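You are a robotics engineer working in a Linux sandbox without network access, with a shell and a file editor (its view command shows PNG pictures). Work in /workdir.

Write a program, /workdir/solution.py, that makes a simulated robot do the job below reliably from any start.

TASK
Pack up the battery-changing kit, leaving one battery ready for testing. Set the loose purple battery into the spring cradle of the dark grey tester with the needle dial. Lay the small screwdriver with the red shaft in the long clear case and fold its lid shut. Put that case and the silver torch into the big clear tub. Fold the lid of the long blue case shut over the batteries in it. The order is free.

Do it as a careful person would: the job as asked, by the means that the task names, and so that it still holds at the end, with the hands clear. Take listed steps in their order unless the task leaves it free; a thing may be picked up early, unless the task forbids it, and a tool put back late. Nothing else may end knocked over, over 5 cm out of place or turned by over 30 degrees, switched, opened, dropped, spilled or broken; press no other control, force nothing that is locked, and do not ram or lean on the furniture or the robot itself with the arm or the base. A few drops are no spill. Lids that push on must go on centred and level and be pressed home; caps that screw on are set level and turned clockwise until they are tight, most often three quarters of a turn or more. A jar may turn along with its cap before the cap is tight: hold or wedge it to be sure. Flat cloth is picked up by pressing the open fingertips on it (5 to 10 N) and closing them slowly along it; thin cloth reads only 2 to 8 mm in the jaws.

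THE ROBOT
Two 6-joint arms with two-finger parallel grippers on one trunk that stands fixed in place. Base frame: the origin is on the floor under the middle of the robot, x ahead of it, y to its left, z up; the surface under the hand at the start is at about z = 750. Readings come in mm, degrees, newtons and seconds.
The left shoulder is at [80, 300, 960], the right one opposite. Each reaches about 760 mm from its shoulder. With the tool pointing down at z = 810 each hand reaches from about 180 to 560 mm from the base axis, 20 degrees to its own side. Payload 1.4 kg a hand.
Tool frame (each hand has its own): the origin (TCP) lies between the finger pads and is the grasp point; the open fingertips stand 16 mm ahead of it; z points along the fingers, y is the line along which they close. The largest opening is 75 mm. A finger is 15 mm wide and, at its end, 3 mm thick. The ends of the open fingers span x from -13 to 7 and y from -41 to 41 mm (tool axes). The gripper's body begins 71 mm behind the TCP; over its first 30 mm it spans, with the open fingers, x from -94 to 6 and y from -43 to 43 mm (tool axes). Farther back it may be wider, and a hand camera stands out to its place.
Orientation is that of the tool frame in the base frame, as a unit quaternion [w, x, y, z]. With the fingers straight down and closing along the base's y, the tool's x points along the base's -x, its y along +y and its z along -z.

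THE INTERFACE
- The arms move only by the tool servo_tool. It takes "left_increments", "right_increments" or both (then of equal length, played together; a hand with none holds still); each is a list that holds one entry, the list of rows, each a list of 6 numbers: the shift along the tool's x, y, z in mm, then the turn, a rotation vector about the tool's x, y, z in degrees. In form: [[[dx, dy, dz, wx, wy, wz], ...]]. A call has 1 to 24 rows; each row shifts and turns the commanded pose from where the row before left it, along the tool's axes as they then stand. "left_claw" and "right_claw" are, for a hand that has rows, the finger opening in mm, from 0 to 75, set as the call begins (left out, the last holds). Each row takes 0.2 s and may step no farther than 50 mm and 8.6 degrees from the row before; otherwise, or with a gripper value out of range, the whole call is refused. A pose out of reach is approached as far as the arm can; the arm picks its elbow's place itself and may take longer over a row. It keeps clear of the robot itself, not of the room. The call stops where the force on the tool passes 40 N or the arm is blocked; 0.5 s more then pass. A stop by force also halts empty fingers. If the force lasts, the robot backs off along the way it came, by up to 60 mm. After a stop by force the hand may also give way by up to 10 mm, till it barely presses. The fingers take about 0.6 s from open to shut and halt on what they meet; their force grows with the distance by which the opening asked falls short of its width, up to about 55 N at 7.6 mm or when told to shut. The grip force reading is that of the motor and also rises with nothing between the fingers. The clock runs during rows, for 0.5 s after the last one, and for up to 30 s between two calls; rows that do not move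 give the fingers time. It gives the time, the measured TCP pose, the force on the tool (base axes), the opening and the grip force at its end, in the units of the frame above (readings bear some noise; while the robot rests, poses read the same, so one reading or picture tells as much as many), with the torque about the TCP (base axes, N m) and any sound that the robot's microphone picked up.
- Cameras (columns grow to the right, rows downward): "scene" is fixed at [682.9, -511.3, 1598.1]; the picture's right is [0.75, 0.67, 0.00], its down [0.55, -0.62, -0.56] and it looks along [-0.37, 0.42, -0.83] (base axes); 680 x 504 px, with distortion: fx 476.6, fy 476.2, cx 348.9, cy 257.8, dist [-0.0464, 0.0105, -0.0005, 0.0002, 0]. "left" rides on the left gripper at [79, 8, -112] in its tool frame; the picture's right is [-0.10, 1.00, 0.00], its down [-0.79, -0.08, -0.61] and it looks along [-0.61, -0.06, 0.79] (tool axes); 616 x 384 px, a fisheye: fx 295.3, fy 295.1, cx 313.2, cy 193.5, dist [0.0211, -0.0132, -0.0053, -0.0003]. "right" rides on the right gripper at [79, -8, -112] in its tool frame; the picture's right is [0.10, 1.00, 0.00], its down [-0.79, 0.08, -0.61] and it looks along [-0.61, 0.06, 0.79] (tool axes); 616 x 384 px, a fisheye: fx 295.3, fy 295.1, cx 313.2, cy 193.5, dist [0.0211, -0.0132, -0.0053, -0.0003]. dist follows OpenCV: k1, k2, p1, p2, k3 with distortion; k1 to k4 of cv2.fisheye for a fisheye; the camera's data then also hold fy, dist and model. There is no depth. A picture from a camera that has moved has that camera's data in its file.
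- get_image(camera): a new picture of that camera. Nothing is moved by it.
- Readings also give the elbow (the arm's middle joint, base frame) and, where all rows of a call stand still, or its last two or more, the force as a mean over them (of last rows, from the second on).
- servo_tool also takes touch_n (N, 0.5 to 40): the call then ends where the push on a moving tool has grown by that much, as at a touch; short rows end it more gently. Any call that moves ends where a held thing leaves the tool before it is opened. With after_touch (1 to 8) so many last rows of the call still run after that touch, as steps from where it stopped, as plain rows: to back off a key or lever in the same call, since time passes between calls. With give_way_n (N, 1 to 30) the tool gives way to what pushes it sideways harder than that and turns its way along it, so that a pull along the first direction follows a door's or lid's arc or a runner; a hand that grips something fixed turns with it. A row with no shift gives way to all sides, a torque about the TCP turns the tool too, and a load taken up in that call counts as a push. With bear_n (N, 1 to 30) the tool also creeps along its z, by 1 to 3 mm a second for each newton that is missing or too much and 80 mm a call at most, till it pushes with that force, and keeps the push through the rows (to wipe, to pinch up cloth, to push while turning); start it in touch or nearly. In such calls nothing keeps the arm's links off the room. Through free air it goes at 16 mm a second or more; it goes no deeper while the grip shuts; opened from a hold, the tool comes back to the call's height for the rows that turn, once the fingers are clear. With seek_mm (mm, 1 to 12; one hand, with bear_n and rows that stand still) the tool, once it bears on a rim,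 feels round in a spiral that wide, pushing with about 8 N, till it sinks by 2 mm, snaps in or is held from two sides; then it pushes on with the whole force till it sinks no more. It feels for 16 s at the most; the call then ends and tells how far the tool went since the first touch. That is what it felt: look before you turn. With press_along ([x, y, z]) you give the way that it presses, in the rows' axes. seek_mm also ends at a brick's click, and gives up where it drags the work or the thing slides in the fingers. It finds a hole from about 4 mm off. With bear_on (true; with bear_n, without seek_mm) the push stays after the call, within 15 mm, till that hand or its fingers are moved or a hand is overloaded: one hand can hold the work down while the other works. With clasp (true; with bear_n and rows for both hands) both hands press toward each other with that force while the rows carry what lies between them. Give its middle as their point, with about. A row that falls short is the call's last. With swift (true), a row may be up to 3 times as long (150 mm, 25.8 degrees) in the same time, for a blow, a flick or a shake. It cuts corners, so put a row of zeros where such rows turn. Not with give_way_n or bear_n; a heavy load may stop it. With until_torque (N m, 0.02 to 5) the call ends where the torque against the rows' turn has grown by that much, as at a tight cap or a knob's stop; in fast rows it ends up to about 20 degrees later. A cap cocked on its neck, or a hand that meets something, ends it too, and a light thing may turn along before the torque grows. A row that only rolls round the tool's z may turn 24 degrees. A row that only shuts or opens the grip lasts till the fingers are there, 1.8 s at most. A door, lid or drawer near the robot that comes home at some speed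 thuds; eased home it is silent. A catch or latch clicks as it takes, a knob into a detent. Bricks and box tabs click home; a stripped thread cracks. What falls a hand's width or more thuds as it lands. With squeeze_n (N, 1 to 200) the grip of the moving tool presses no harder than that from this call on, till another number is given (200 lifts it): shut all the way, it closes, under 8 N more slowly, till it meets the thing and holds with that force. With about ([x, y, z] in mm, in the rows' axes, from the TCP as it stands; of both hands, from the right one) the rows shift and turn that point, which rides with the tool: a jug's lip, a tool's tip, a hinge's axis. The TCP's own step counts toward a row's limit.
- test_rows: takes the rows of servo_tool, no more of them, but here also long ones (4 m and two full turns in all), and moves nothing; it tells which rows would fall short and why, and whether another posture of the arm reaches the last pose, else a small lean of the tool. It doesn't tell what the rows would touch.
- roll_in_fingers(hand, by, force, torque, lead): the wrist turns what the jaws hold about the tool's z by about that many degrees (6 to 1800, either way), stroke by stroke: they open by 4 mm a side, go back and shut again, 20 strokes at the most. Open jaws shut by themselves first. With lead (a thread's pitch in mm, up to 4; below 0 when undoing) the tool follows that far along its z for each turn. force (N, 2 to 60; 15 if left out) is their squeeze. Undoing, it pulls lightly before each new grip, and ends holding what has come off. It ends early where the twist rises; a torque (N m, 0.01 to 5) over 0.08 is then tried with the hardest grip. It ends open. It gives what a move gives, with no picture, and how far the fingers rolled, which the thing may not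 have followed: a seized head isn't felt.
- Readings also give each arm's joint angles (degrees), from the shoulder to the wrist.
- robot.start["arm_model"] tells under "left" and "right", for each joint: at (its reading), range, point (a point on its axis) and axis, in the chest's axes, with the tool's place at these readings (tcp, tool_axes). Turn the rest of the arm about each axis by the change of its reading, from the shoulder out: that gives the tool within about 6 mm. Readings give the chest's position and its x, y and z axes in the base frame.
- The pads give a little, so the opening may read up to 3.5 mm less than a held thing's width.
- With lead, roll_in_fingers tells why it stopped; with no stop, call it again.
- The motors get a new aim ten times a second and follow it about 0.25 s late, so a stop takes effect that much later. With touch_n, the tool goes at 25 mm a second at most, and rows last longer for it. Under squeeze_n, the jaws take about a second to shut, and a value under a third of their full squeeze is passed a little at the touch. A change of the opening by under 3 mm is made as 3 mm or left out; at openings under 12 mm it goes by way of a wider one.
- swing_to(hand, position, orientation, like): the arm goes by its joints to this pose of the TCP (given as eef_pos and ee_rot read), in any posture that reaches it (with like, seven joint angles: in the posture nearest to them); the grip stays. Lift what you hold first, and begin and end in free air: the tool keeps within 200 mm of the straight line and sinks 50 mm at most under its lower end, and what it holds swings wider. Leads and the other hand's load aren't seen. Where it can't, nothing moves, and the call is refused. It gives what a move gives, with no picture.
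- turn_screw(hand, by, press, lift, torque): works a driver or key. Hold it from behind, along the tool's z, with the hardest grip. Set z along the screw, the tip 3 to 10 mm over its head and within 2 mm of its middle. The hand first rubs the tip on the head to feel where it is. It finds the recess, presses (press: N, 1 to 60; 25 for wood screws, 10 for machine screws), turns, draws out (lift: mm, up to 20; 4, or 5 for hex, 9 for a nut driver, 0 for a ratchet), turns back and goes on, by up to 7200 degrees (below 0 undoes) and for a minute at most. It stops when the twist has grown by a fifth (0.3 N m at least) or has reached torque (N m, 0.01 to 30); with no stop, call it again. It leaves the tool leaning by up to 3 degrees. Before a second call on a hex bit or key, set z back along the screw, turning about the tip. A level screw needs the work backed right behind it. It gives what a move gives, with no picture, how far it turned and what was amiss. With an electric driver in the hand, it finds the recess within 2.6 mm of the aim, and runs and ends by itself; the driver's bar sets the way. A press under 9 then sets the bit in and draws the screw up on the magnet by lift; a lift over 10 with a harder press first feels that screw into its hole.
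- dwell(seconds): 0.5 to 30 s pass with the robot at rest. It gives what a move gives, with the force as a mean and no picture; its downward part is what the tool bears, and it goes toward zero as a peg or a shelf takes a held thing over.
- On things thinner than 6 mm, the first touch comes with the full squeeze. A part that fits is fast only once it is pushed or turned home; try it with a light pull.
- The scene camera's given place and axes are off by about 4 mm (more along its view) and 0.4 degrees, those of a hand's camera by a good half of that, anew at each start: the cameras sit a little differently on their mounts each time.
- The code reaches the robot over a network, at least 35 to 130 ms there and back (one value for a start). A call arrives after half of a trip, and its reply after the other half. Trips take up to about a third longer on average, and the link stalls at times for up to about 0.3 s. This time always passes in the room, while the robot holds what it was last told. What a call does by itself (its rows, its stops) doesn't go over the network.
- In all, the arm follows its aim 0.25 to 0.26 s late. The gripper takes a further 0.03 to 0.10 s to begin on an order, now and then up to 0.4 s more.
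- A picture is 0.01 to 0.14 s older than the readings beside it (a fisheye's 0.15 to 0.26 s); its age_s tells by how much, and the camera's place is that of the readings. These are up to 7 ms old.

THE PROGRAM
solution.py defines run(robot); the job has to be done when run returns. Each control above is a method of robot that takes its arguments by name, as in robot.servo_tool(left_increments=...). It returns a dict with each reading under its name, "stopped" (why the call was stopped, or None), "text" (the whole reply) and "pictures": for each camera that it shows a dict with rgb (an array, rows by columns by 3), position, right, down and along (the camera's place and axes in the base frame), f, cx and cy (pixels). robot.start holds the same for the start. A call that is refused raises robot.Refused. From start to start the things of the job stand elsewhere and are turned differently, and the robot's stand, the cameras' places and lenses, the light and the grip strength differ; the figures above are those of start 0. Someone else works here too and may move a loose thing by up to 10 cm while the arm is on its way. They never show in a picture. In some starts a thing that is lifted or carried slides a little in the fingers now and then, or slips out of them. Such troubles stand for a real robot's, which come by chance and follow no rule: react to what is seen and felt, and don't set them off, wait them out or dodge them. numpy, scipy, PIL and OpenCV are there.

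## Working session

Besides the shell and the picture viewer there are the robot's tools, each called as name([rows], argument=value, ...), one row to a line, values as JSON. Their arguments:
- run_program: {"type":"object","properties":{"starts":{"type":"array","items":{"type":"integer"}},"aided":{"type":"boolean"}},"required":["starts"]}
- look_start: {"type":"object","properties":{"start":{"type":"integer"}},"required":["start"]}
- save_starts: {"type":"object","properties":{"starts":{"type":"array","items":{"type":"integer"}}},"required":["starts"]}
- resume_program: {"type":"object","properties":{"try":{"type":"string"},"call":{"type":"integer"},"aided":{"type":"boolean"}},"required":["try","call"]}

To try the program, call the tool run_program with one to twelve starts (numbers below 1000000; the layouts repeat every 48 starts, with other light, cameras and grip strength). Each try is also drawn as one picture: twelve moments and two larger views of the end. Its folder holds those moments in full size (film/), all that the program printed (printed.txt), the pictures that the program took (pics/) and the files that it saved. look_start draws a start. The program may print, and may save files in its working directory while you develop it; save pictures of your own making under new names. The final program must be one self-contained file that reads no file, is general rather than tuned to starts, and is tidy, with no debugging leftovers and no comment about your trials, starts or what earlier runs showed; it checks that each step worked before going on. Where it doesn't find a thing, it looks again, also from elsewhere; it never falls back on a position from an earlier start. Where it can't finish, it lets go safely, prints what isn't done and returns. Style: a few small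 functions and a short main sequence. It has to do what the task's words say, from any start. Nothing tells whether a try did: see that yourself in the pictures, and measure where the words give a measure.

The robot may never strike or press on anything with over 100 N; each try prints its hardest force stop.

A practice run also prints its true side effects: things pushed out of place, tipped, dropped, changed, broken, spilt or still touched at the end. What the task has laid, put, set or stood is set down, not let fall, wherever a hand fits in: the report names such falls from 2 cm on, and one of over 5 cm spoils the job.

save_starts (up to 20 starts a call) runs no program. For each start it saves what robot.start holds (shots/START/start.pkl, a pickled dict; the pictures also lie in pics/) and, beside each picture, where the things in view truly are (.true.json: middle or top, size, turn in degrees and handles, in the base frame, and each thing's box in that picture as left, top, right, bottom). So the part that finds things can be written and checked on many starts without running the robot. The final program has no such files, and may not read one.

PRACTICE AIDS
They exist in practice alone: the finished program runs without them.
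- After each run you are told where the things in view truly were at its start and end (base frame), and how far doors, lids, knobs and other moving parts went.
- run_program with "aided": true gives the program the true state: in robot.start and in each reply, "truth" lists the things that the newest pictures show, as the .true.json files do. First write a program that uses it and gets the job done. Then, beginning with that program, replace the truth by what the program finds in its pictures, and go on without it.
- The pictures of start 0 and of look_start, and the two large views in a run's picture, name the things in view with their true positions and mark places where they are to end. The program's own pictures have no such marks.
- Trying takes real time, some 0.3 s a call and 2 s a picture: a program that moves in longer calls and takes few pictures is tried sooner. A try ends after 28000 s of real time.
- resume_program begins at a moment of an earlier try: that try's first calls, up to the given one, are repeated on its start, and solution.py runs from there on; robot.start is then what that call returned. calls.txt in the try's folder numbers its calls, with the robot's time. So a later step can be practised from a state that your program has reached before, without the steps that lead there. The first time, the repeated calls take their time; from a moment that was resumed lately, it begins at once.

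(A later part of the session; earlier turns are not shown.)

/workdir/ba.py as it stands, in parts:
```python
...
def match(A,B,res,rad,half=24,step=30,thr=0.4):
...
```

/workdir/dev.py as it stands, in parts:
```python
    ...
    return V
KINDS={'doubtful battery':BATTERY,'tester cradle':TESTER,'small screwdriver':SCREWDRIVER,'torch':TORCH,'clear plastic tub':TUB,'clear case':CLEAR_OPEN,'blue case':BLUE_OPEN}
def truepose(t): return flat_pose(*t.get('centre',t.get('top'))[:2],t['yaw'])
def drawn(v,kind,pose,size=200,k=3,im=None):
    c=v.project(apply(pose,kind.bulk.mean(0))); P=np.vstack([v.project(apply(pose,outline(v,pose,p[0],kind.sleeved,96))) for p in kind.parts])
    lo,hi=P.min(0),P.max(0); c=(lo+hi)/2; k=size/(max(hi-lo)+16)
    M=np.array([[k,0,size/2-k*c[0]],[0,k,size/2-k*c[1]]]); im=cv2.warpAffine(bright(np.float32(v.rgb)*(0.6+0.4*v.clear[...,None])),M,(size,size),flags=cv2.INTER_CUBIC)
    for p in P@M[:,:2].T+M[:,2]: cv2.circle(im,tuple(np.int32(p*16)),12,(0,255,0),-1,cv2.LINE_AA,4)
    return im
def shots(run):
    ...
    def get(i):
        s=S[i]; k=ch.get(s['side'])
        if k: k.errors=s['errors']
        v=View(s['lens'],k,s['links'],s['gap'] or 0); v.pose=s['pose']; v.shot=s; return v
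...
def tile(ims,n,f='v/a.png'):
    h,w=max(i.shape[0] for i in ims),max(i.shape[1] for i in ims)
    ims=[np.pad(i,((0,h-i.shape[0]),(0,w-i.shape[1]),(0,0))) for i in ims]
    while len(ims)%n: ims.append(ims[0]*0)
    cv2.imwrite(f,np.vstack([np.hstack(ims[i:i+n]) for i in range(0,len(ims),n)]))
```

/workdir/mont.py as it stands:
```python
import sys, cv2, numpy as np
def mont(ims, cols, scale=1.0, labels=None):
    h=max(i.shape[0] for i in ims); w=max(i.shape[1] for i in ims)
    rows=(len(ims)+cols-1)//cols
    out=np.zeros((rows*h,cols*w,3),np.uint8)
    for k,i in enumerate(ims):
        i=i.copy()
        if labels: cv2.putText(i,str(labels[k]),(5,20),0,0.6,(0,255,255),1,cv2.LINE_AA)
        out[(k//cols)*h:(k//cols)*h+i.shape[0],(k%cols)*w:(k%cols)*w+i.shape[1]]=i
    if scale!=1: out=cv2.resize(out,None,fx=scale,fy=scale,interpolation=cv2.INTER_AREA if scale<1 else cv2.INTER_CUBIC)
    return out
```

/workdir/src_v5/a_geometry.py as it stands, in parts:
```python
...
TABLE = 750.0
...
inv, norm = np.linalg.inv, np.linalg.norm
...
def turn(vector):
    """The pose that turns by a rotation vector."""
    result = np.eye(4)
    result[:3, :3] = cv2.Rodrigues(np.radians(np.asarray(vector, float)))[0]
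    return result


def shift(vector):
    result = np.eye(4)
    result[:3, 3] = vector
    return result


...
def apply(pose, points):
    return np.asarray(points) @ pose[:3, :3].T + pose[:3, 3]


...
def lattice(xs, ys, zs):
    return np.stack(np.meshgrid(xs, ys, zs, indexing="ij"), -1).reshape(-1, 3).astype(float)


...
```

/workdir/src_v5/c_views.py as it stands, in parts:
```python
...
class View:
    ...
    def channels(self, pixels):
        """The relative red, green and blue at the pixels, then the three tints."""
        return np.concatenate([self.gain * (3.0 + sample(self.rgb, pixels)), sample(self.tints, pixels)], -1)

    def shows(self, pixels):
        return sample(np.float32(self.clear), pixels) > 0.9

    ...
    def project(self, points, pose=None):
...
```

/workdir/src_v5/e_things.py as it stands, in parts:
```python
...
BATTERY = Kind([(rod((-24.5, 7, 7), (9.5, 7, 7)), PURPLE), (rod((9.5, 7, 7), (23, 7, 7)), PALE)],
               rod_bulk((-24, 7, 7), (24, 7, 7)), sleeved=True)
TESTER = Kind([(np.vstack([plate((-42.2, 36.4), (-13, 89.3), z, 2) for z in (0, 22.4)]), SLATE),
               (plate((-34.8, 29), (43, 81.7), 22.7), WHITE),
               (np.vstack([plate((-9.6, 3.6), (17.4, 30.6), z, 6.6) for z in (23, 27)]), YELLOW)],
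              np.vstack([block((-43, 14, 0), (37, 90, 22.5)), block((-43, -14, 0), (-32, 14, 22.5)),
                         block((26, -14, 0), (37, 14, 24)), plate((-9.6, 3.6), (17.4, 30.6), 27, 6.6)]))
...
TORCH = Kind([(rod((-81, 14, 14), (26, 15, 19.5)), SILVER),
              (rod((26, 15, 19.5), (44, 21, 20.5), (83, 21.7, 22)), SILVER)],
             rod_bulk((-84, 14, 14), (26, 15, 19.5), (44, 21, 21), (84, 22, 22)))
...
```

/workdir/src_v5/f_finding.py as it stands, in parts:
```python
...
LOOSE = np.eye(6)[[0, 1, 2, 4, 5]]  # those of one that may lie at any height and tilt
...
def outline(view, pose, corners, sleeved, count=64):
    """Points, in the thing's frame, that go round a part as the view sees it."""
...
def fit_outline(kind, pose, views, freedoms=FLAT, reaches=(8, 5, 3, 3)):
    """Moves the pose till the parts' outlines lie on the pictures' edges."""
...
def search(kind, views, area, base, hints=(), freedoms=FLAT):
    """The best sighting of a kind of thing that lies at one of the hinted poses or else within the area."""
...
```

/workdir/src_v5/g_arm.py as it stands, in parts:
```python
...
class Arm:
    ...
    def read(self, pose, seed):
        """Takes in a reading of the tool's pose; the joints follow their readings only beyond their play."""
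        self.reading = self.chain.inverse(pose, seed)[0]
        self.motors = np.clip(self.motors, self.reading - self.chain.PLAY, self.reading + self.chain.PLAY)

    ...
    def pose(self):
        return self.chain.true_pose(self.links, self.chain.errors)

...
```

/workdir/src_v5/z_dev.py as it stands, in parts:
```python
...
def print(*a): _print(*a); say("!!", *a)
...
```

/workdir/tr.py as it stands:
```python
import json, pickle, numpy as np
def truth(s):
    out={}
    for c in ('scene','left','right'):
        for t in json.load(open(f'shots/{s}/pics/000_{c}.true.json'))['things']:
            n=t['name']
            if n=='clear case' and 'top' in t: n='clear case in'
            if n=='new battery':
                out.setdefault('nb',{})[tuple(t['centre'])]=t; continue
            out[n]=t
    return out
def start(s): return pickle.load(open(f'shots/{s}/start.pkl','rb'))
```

```bash
cd /workdir && cat > t65.py <<'EOF'
# seat estimators on logged inspections
exec(open("dev.py").read())
import re
def cases(pat):
    for run in sorted(glob.glob('runs/0%s_*'%pat)):
        L=open(run+'/log.txt').read().splitlines(); looks=[]; get=None
        for l in L:
            m=re.match(r'   look (\d+)',l)
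            if m: looks.append(int(m.group(1)))
            if l.startswith('   OFF') and 'TRUE' in l:
                if get is None: get,S=shots(run)
                tr=np.array(re.search(r'TRUE \[([^]]*)\]',l).group(1).split(),float); yaw=float(re.search(r'yaw (\S+)',l).group(1))
                yield run[5:],[get(i) for i in looks[-2:]],S[looks[-1]],S[min(looks[-1]+1,len(S)-1)],tr,yaw
if __name__=='__main__':
  ims=[]
  for run,V,s,nxt,tr,yaw in cases(sys.argv[1]):
    T=fit_outline(TESTER,s['things']['tester'],V); T=search(TESTER,V,(T.pose[:2,3]-60,T.pose[:2,3]+60),TABLE,[T.pose]).pose
    out=[]
    for fr,z0 in ((LOOSE,2),(LOOSE[1:],2),(LOOSE[1:],0)):
        f=fit_outline(BATTERY,T@shift([0,0,10+z0]),V,fr,(5,3,3,3)); e=apply(inv(T)@f.pose,[[-25,0,7],[25,0,7]])-[[-25,0,17],[25,0,17]]
        out.append('x%5.1f y%5.1f z%5.1f %4.1f a%.2f'%(e[:,0].mean(),e[:,1].mean(),*e[:,2],f.agreement))
    print('%-12s'%run,'T y%2.0f z%2.0f |'%(tr[1],tr[2]),' | '.join(out),[apply(inv(T),v.pose[:3,3]).round().astype(int).tolist() for v in V])
    if abs(tr[2])<0.5: ims+=[drawn(v,BATTERY,T@shift([0,0,10]),200) for v in V]
  tile(ims[:30],6)
EOF
python3 t65.py '1[89]' | cut -c1-190
```

```text
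018_start22  T y 1 z 4 | x -0.7 y  1.2 z  3.0  5.8 a0.88 | x -0.5 y  1.1 z  2.9  6.3 a0.88 | x -0.5 y  1.1 z  2.9  6.3 a0.88 [[3, -195, 269], [63, -81, 264]]
018_start22  T y 1 z 0 | x -0.4 y  0.9 z  1.0  2.1 a0.86 | x -0.3 y  0.9 z  0.7  2.6 a0.91 | x -0.3 y  0.9 z  0.7  2.6 a0.91 [[-7, -181, 279], [51, -63, 278]]
018_start22  T y 1 z 0 | x -0.1 y  1.3 z  1.0  1.2 a0.89 | x -0.0 y  1.3 z  1.1  1.3 a0.91 | x -0.0 y  1.3 z  1.1  1.3 a0.91 [[10, -209, 265], [72, -94, 262]]
018_start23  T y 1 z 1 | x -0.8 y  1.4 z  1.6  2.3 a0.84 | x -0.2 y  1.3 z  1.3  3.1 a0.86 | x -0.2 y  1.3 z  1.4  3.0 a0.86 [[35, -169, 256], [73, -45, 258]]
018_start23  T y 2 z 0 | x -0.4 y  1.3 z  0.9  2.0 a0.82 | x -0.2 y  1.3 z  0.7  2.5 a0.82 | x -0.2 y  1.2 z  0.8  2.4 a0.84 [[30, -188, 263], [69, -63, 264]]
018_start23  T y 2 z 0 | x -0.5 y  1.7 z  0.6  1.7 a0.82 | x -0.3 y  1.6 z  0.4  2.4 a0.84 | x -0.3 y  1.6 z  0.4  2.4 a0.85 [[29, -188, 265], [69, -62, 263]]
018_start23  T y 2 z 0 | x -0.7 y  1.8 z  0.3  1.5 a0.82 | x -0.4 y  1.7 z  0.1  2.5 a0.82 | x -0.3 y  1.7 z  0.1  2.5 a0.82 [[29, -188, 266], [68, -63, 263]]
018_start4   T y 2 z 5 | x -0.0 y  2.8 z  0.9  9.3 a0.86 | x -0.8 y  2.7 z  2.6  7.6 a0.84 | x -0.8 y  2.7 z  2.7  7.6 a0.83 [[-10, -212, 255], [49, -96, 259]]
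018_start5   T y 0 z 0 | x -0.5 y  0.7 z  0.4  2.5 a0.80 | x -0.4 y  0.6 z  0.2  3.0 a0.82 | x -0.4 y  0.6 z  0.2  3.0 a0.82 [[45, -193, 264], [45, -64, 262]]
018_start5   T y 1 z 0 | x -0.1 y  0.7 z  1.1  2.1 a0.89 | x -0.1 y  0.7 z  1.0  2.0 a0.85 | x -0.1 y  0.7 z  1.1  2.0 a0.89 [[77, -218, 257], [78, -89, 256]]
018_start5   T y 1 z 0 | x -0.2 y  1.2 z  0.5  2.3 a0.85 | x -0.2 y  1.2 z  0.5  2.2 a0.84 | x -0.2 y  1.2 z  0.5  2.2 a0.84 [[74, -216, 259], [76, -87, 255]]
018_start5   T y 2 z 0 | x -0.3 y  1.6 z  0.8  2.4 a0.84 | x -0.2 y  1.6 z  0.8  2.5 a0.84 | x -0.2 y  1.6 z  0.8  2.5 a0.84 [[76, -219, 259], [77, -89, 256]]
018_start5   T y 2 z 0 | x -0.4 y  1.8 z  0.2  2.3 a0.83 | x -0.3 y  1.7 z  0.3  2.5 a0.83 | x -0.3 y  1.7 z  0.3  2.5 a0.83 [[76, -217, 258], [75, -87, 257]]
018_start5   T y 2 z 0 | x -0.4 y  1.7 z  0.6  2.1 a0.86 | x -0.3 y  1.6 z  0.7  2.5 a0.84 | x -0.3 y  1.6 z  0.7  2.5 a0.84 [[76, -215, 258], [76, -87, 255]]
018_start5   T y 1 z 0 | x -0.4 y  1.7 z  0.6  2.0 a0.85 | x -0.2 y  1.6 z  0.6  2.3 a0.85 | x -0.2 y  1.6 z  0.6  2.4 a0.83 [[75, -220, 256], [76, -93, 256]]
018_start5   T y 1 z 0 | x -0.2 y  1.5 z  0.8  2.6 a0.82 | x -0.3 y  1.5 z  0.8  2.6 a0.84 | x -0.3 y  1.5 z  0.8  2.6 a0.82 [[75, -218, 257], [76, -90, 255]]
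018_start5   T y 1 z 0 | x -0.3 y  1.7 z  0.3  2.3 a0.82 | x -0.3 y  1.6 z  0.3  2.3 a0.83 | x -0.3 y  1.6 z  0.3  2.3 a0.83 [[77, -219, 257], [77, -87, 256]]
018_start5   T y 1 z 0 | x -0.2 y  1.5 z  1.1  1.9 a0.86 | x -0.1 y  1.5 z  1.1  2.0 a0.87 | x -0.1 y  1.5 z  1.1  2.0 a0.85 [[75, -223, 258], [75, -94, 255]]
018_start5   T y 2 z 0 | x -0.8 y  1.6 z  0.3  2.2 a0.91 | x -0.4 y  1.7 z -0.4  2.4 a0.91 | x -0.4 y  1.7 z -0.4  2.4 a0.91 [[-96, -192, 240], [-101, -61, 241]]
018_start5   T y 2 z 0 | x -0.2 y  1.6 z  0.8  1.6 a0.82 | x -0.1 y  1.5 z  0.8  1.8 a0.82 | x -0.1 y  1.5 z  0.8  1.8 a0.82 [[75, -208, 248], [73, -79, 248]]
018_start5   T y 1 z 0 | x -0.8 y  1.8 z  0.1  1.9 a0.91 | x -0.4 y  1.9 z -0.6  2.2 a0.90 | x -0.4 y  1.9 z -0.5  2.2 a0.91 [[-96, -193, 240], [-101, -63, 240]]
018_start5   T y 2 z 0 | x -0.2 y  1.5 z  0.6  2.6 a0.80 | x -0.3 y  1.5 z  0.6  2.4 a0.82 | x -0.3 y  1.5 z  0.6  2.4 a0.80 [[74, -208, 248], [73, -80, 248]]
018_start5   T y 2 z 0 | x -0.2 y  1.6 z  0.9  1.4 a0.86 | x -0.1 y  1.6 z  1.0  1.6 a0.89 | x -0.1 y  1.6 z  1.0  1.6 a0.87 [[77, -209, 251], [77, -80, 247]]
018_start9   T y-4 z 3 | x -2.0 y -3.9 z  6.9  0.7 a0.85 | x  0.1 y -3.9 z  5.5  5.8 a0.79 | x  0.2 y -4.0 z  5.6  6.2 a0.79 [[67, -172, 265], [73, -43, 265]]
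018_start9   T y-0 z 4 | x -0.6 y  0.8 z  4.8  4.3 a0.86 | x  0.1 y  0.7 z  5.4  4.3 a0.86 | x  0.2 y  0.7 z  5.4  4.3 a0.86 [[57, -173, 263], [72, -44, 263]]
018_start9   T y-0 z 0 | x -0.1 y  0.2 z  1.0  0.7 a0.92 | x  0.0 y  0.2 z  1.1  0.9 a0.89 | x  0.0 y  0.2 z  1.0  0.9 a0.90 [[65, -166, 264], [79, -38, 264]]
019_start17  T y 1 z 2 | x -0.5 y  1.1 z  2.3  2.8 a0.82 | x -0.2 y  1.0 z  1.8  3.6 a0.82 | x -0.2 y  1.0 z  1.8  3.6 a0.82 [[1, -209, 268], [52, -94, 265]]
019_start17  T y 2 z 0 | x -0.4 y  1.3 z  0.4  2.3 a0.86 | x -0.3 y  1.3 z  0.3  2.6 a0.86 | x -0.3 y  1.3 z  0.4  2.5 a0.86 [[8, -208, 266], [64, -90, 264]]
019_start22  T y 1 z 2 | x -0.5 y  1.4 z  2.5  1.9 a0.87 | x -0.2 y  1.3 z  1.9  3.0 a0.87 | x -0.2 y  1.2 z  1.9  3.1 a0.87 [[-6, -202, 265], [59, -86, 264]]
019_start22  T y 0 z 0 | x -0.5 y  0.8 z  0.2  2.0 a0.87 | x -0.3 y  0.8 z -0.0  2.3 a0.89 | x -0.3 y  0.8 z -0.0  2.3 a0.89 [[-13, -185, 280], [50, -71, 279]]
019_start23  T y-2 z 4 | x -0.6 y -1.6 z  6.4  3.5 a0.85 | x  0.1 y -1.9 z  5.9  5.0 a0.87 | x  0.1 y -1.9 z  5.9  5.0 a0.87 [[20, -185, 254], [69, -64, 258]]
019_start23  T y 0 z 0 | x -0.5 y -0.6 z  0.2  2.2 a0.83 | x -0.4 y -0.7 z  0.0  2.6 a0.82 | x -0.4 y -0.7 z  0.1  2.6 a0.85 [[29, -179, 257], [77, -58, 258]]
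019_start29  T y 1 z 3 | x -0.5 y  0.7 z  4.4  2.9 a0.80 | x  0.1 y  0.6 z  4.1  3.7 a0.83 | x  0.1 y  0.6 z  4.1  3.7 a0.84 [[52, -193, 264], [73, -65, 261]]
019_start29  T y 0 z 0 | x -0.1 y  0.3 z  0.7  1.6 a0.86 | x -0.1 y  0.3 z  0.8  1.5 a0.88 | x -0.1 y  0.3 z  0.8  1.6 a0.87 [[60, -193, 263], [84, -64, 262]]
019_start4   T y 0 z 3 | x -0.3 y  0.1 z  5.0  3.4 a0.90 | x  0.1 y -0.0 z  4.8  3.8 a0.91 | x  0.1 y -0.0 z  4.8  3.8 a0.91 [[-28, -226, 257], [37, -113, 259]]
019_start4   T y 0 z 0 | x -1.0 y  0.4 z  0.3  1.6 a0.92 | x -0.3 y  0.6 z -0.7  1.4 a0.89 | x -0.3 y  0.6 z -0.7  1.4 a0.89 [[-204, -184, 227], [-140, -70, 227]]
019_start42  T y 1 z 4 | x -3.2 y  0.8 z  9.0  3.7 a0.85 | x  0.6 y  1.7 z  4.8  1.1 a0.86 | x  0.5 y  1.7 z  4.8  1.1 a0.83 [[-242, -145, 207], [-166, -41, 209]]
019_start42  T y 1 z 2 | x -2.9 y  0.9 z  4.2  3.4 a0.82 | x -0.0 y  1.9 z  1.4  1.7 a0.81 | x -0.0 y  1.9 z  1.4  1.7 a0.82 [[-257, -177, 188], [-187, -66, 188]]
019_start42  T y-1 z 0 | x -3.1 y -1.4 z  1.9  3.7 a0.83 | x -0.4 y -0.2 z -0.8  2.2 a0.81 | x -0.4 y -0.2 z -0.8  2.2 a0.85 [[-245, -195, 188], [-180, -79, 190]]
019_start42  T y-1 z 0 | x -2.3 y -1.0 z  1.6  3.7 a0.86 | x -0.5 y -0.2 z -0.7  2.7 a0.86 | x -0.5 y -0.2 z -0.7  2.6 a0.85 [[-213, -186, 205], [-150, -71, 203]]
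019_start42  T y 0 z 0 | x -1.5 y  0.6 z  0.0  2.4 a0.85 | x -0.4 y  1.0 z -1.3  1.9 a0.84 | x -0.4 y  1.0 z -1.3  1.9 a0.84 [[-221, -166, 188], [-162, -51, 186]]
```

```bash
cd /workdir && cat > t66.py <<'EOF'
# torch crops with the model at the true pose
exec(open("dev.py").read())
def torch_cases(pat):
    for run in sorted(glob.glob('runs/0%s_*'%pat)):
        get,S=shots(run)
        for i,s in enumerate(S):
            if not s['side'] or s['held']=='torch' or not s['truth'] or s['things'].get('tub') is None: continue
            T={t['name']:t for t in s['truth'] if 'centre' in t}
            if 'torch' not in T or 'clear plastic tub' not in T: continue
            off=np.array(T['clear plastic tub']['centre'][:2])-s['things']['tub'][:2,3]
            if norm(off)>12: continue
            t=T['torch']; pose=shift([*(np.array(t['centre'][:2])-off),t['centre'][2]-22+(2 if t['centre'][2]>773 else 0)])@turn(t['yaw']*Z)
            v=get(i); px=v.project(apply(pose,[[-84,0,14],[0,0,18],[84,0,22]]))
            if v.shows(px).sum()>=2 and norm(v.pose[:3,3]-pose[:3,3])<400: yield run[5:],i,v,pose,t['centre'][2]>773
if __name__=='__main__':
    ims={True:[],False:[]}; seen={}
    for run,i,v,pose,intub in torch_cases(sys.argv[1]):
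        seen[run,intub]=seen.get((run,intub),0)+1
        if seen[run,intub]>(1 if intub else 1): continue
        im=drawn(v,TORCH,pose,300); cv2.putText(im,run+' %d'%i,(2,12),0,0.45,(0,255,255),1); ims[intub].append(im)
    tile(ims[True][:8]+ims[False][-8:],4)
EOF
python3 t66.py '1[89]'
```

```text
(no output)
```

View /workdir/v/a.png

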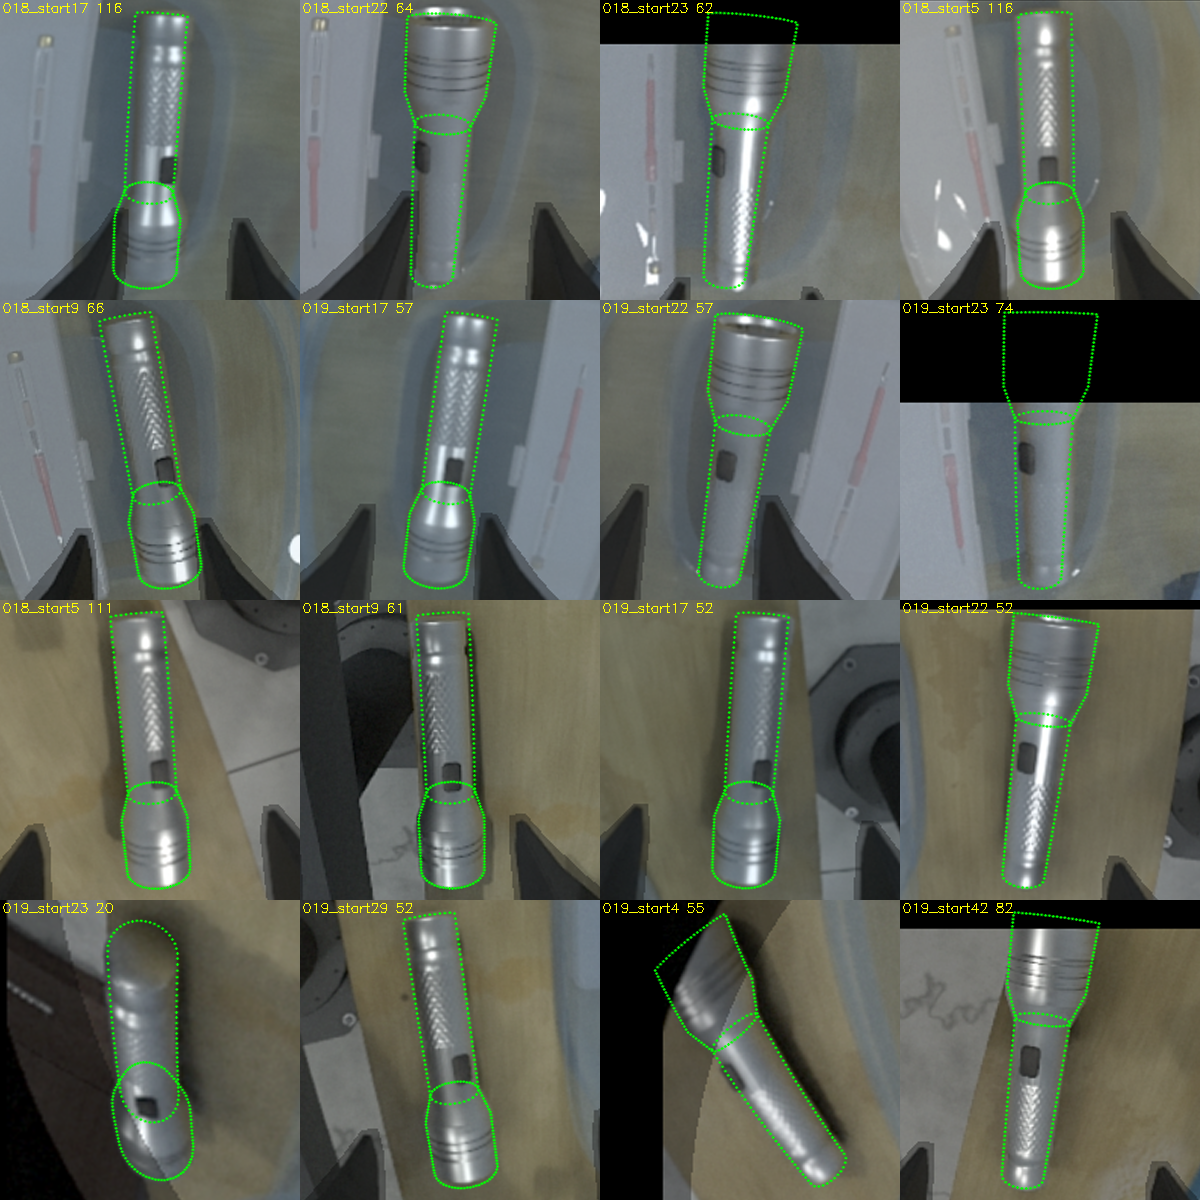

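```bash
cd /workdir && cat > t67.py <<'EOF'
exec(open("t66.py").read().split("if __name__")[0])
data={True:[],False:[]}; seen={}
for run,i,v,pose,intub in torch_cases('1[5-9]'):
    seen[run,intub]=seen.get((run,intub),0)+1
    if seen[run,intub]<=2: data[intub].append((v,pose))
print({k:len(d) for k,d in data.items()})
steps=np.arange(-8,8.1,1)
for k,d in data.items():
    prof=[]
    for v,pose in d:
        for corners,_ in TORCH.parts:
            P=outline(v,pose,corners,False); px=v.project(apply(pose,P)); n=(np.roll(px,1,0)-np.roll(px,-1,0))[:,::-1]*[1,-1]
            n*=np.sign(np.sum(n*(px-px.mean(0))))/norm(n,axis=1,keepdims=True); L=px[:,None]+steps[:,None]*n[:,None]
            ok=v.shows(L).all(1)&(abs(P[:,0]-26)>2)&(abs(P[:,0])<78); prof.append(v.channels(L)[ok][...,3:])
    prof=np.concatenate(prof); print('tub' if k else 'table',len(prof))
    for c,n in enumerate(('red','blue','light')): print(n,np.median(prof[...,c],0).round(2))
pickle.dump({k:[(v.lens,v.pose,v.clear,p) for v,p in d] for k,d in data.items()},open('torch.pkl','wb'))
EOF
python3 t67.py
```

```text
Traceback (most recent call last):
  File "/workdir/t67.py", line 3, in <module>
    for run,i,v,pose,intub in torch_cases('1[5-9]'):
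                              ~~~~~~~~~~~^^^^^^^^^^
  File "<string>", line 5, in torch_cases
  File "<string>", line 64, in shots
FileNotFoundError: [Errno 2] No such file or directory: 'runs/015_start10/shots.pkl'
```

```bash
cd /workdir && sed -i "s/'1\[5-9\]'/'1[6-9]'/" t67.py && sed -i "s/        get,S=shots(run)/        if not glob.glob(run+'\/shots.pkl'): continue\n        get,S=shots(run)/" t66.py && python3 t67.py
```

```text
{True: 13, False: 24}
tub 855
red [-0.11 -0.11 -0.1  -0.1  -0.1  -0.1  -0.1  -0.1  -0.11 -0.12 -0.13 -0.14 -0.15 -0.16 -0.16 -0.16 -0.16]
blue [0.32 0.31 0.31 0.3  0.29 0.29 0.29 0.29 0.29 0.3  0.31 0.32 0.33 0.33 0.33 0.33 0.34]
light [ 0.   -0.01 -0.05 -0.11 -0.17 -0.21 -0.25 -0.28 -0.29 -0.3  -0.3  -0.31 -0.32 -0.32 -0.32 -0.31 -0.3 ]
table 1589
red [-0.12 -0.12 -0.11 -0.11 -0.09 -0.08 -0.06 -0.05 -0.03 -0.02 -0.01 -0.01 -0.01 -0.01 -0.   -0.   -0.  ]
blue [0.34 0.33 0.32 0.31 0.28 0.25 0.2  0.16 0.11 0.08 0.06 0.04 0.03 0.02 0.02 0.02 0.01]
light [-0.   -0.04 -0.08 -0.12 -0.15 -0.19 -0.24 -0.25 -0.28 -0.3  -0.31 -0.31 -0.31 -0.3  -0.28 -0.26 -0.24]
```

```bash
cd /workdir && cat > t68.py <<'EOF'
exec(open("t66.py").read().split("if __name__")[0])
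def ridge(view,pose):
    best=-1
    for y in range(-16,17,2):
        strips=view.project(apply(pose,lattice(np.arange(-70,80,4),[y,y-3,y+3,y-19,y+19],[0]).reshape(-1,5,3)+[[0,0,30],[0,0,30],[0,0,30],[0,0,15],[0,0,15]]))
        ch=view.channels(strips); ok=view.shows(strips).all(1)
        f=ch[...,5]+2*ch[...,3]
        if ok.sum()>12: best=max(best,np.median((f[:,:3].mean(1)-f[:,3:].max(1))[ok]))
    return best
for run in sorted(glob.glob('runs/01[6-9]_*')):
    if not glob.glob(run+'/shots.pkl'): continue
    get,S=shots(run); pos=[(i,v,p) for r,i,v,p,t in torch_cases(run[6:]+'@') ] if 0 else []
P={}
for run,i,v,pose,intub in torch_cases('1[6-9]'):
    if intub: P.setdefault(run,[]).append((i,v,pose))
for run,l in P.items():
    get,S=shots('runs/'+run); i0,_,pose=l[0]
    neg=[j for j in range(max(0,i0-9),i0) if S[j]['side'] and S[j]['held']!='torch' and norm(S[j]['pose'][:3,3]-pose[:3,3])<350]
    print(run,'pos',[round(float(ridge(v,p)),2) for i,v,p in l[:5]],'neg',[round(float(ridge(get(j),pose)),2) for j in neg])
EOF
python3 t68.py
```

```text
018_start17 pos [0.66, 0.57, 0.6, 0.57, 0.55] neg [0.05]
018_start22 pos [0.43] neg [0.03, 0.07]
018_start23 pos [0.95] neg [-0.0, -0.03, 0.01, 0.04]
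018_start5 pos [0.71] neg [0.04, -0.1, -0.02, 0.13]
018_start9 pos [0.69] neg [-0.05, 0.04, -1.0]
019_start17 pos [0.76] neg [-1.0, -0.04, 0.08, 0.02]
019_start22 pos [0.29, 0.35, 0.46, 0.34, 0.46] neg [-1.0, 0.04, 0.05, 0.06, -0.04]
019_start23 pos [0.41, 0.09, -1.0, 0.1, -1.0] neg [0.11, 0.1, 0.02]
019_start29 pos [0.67] neg [0.01, 0.07, 0.05]
019_start4 pos [0.68] neg [0.03]
```

```bash
cd /workdir && ls && wc -l src/*
```

```text
ba.py
bat.pkl
bl.sh
boxcal.py
build.py
d1.txt
d2.txt
dev.py
e1.py
e10.py
e2.py
e3.py
e4.py
e5.py
e6.py
e7.py
e8.py
e9.py
ed.py
ex1.py
ex2.py
ex3.py
ex4.py
ex5.py
ex6.py
ex_base.py
fake.py
fit2.py
fitk.py
geo.py
kin.py
lg.sh
mont.py
o.txt
o1.txt
o2.txt
orth.py
p005_0.pkl
p005_12.pkl
p005_7.pkl
p006.pkl
p1.py
par.sh
pics
reba.py
runs
seed.txt
shapefit.py
shots
solution.py
src
src_v1
src_v2
src_v3
src_v4
src_v5
start0
t1.py
t10.py
t11.py
t12.py
t13.py
t14.py
t15.py
t16.py
t17.py
t18.py
t19.py
t2.py
t20.py
t21.py
t22.py
t3.py
t30.py
t31.py
t32.py
t33.py
t34.py
t35.py
t36.py
t37.py
t38.py
t39.py
t4.py
t40.py
t41.py
t42.py
t43.py
t44.py
t45.py
t46.py
t47.py
t48.py
t5.py
t50.py
t51.py
t52.py
t53.py
t54.py
t55.py
t56.py
t57.py
t58.py
t59.py
t6.py
t60.py
t61.py
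t62.py
t63.py
t64.py
t65.py
t66.py
t67.py
t68.py
t7.py
t8.py
t9.py
torch.pkl
tr.py
tubfit.pkl
tubfit2.pkl
v
   95 src/a_geometry.py
  111 src/b_chain.py
  226 src/c_views.py
  149 src/d_room.py
   93 src/e_things.py
  129 src/f_finding.py
  158 src/g_arm.py
  157 src/h_bench.py
  216 src/i_carry.py
  291 src/j_steps.py
   38 src/k_main.py
  126 src/z_dev.py
 1789 total
```

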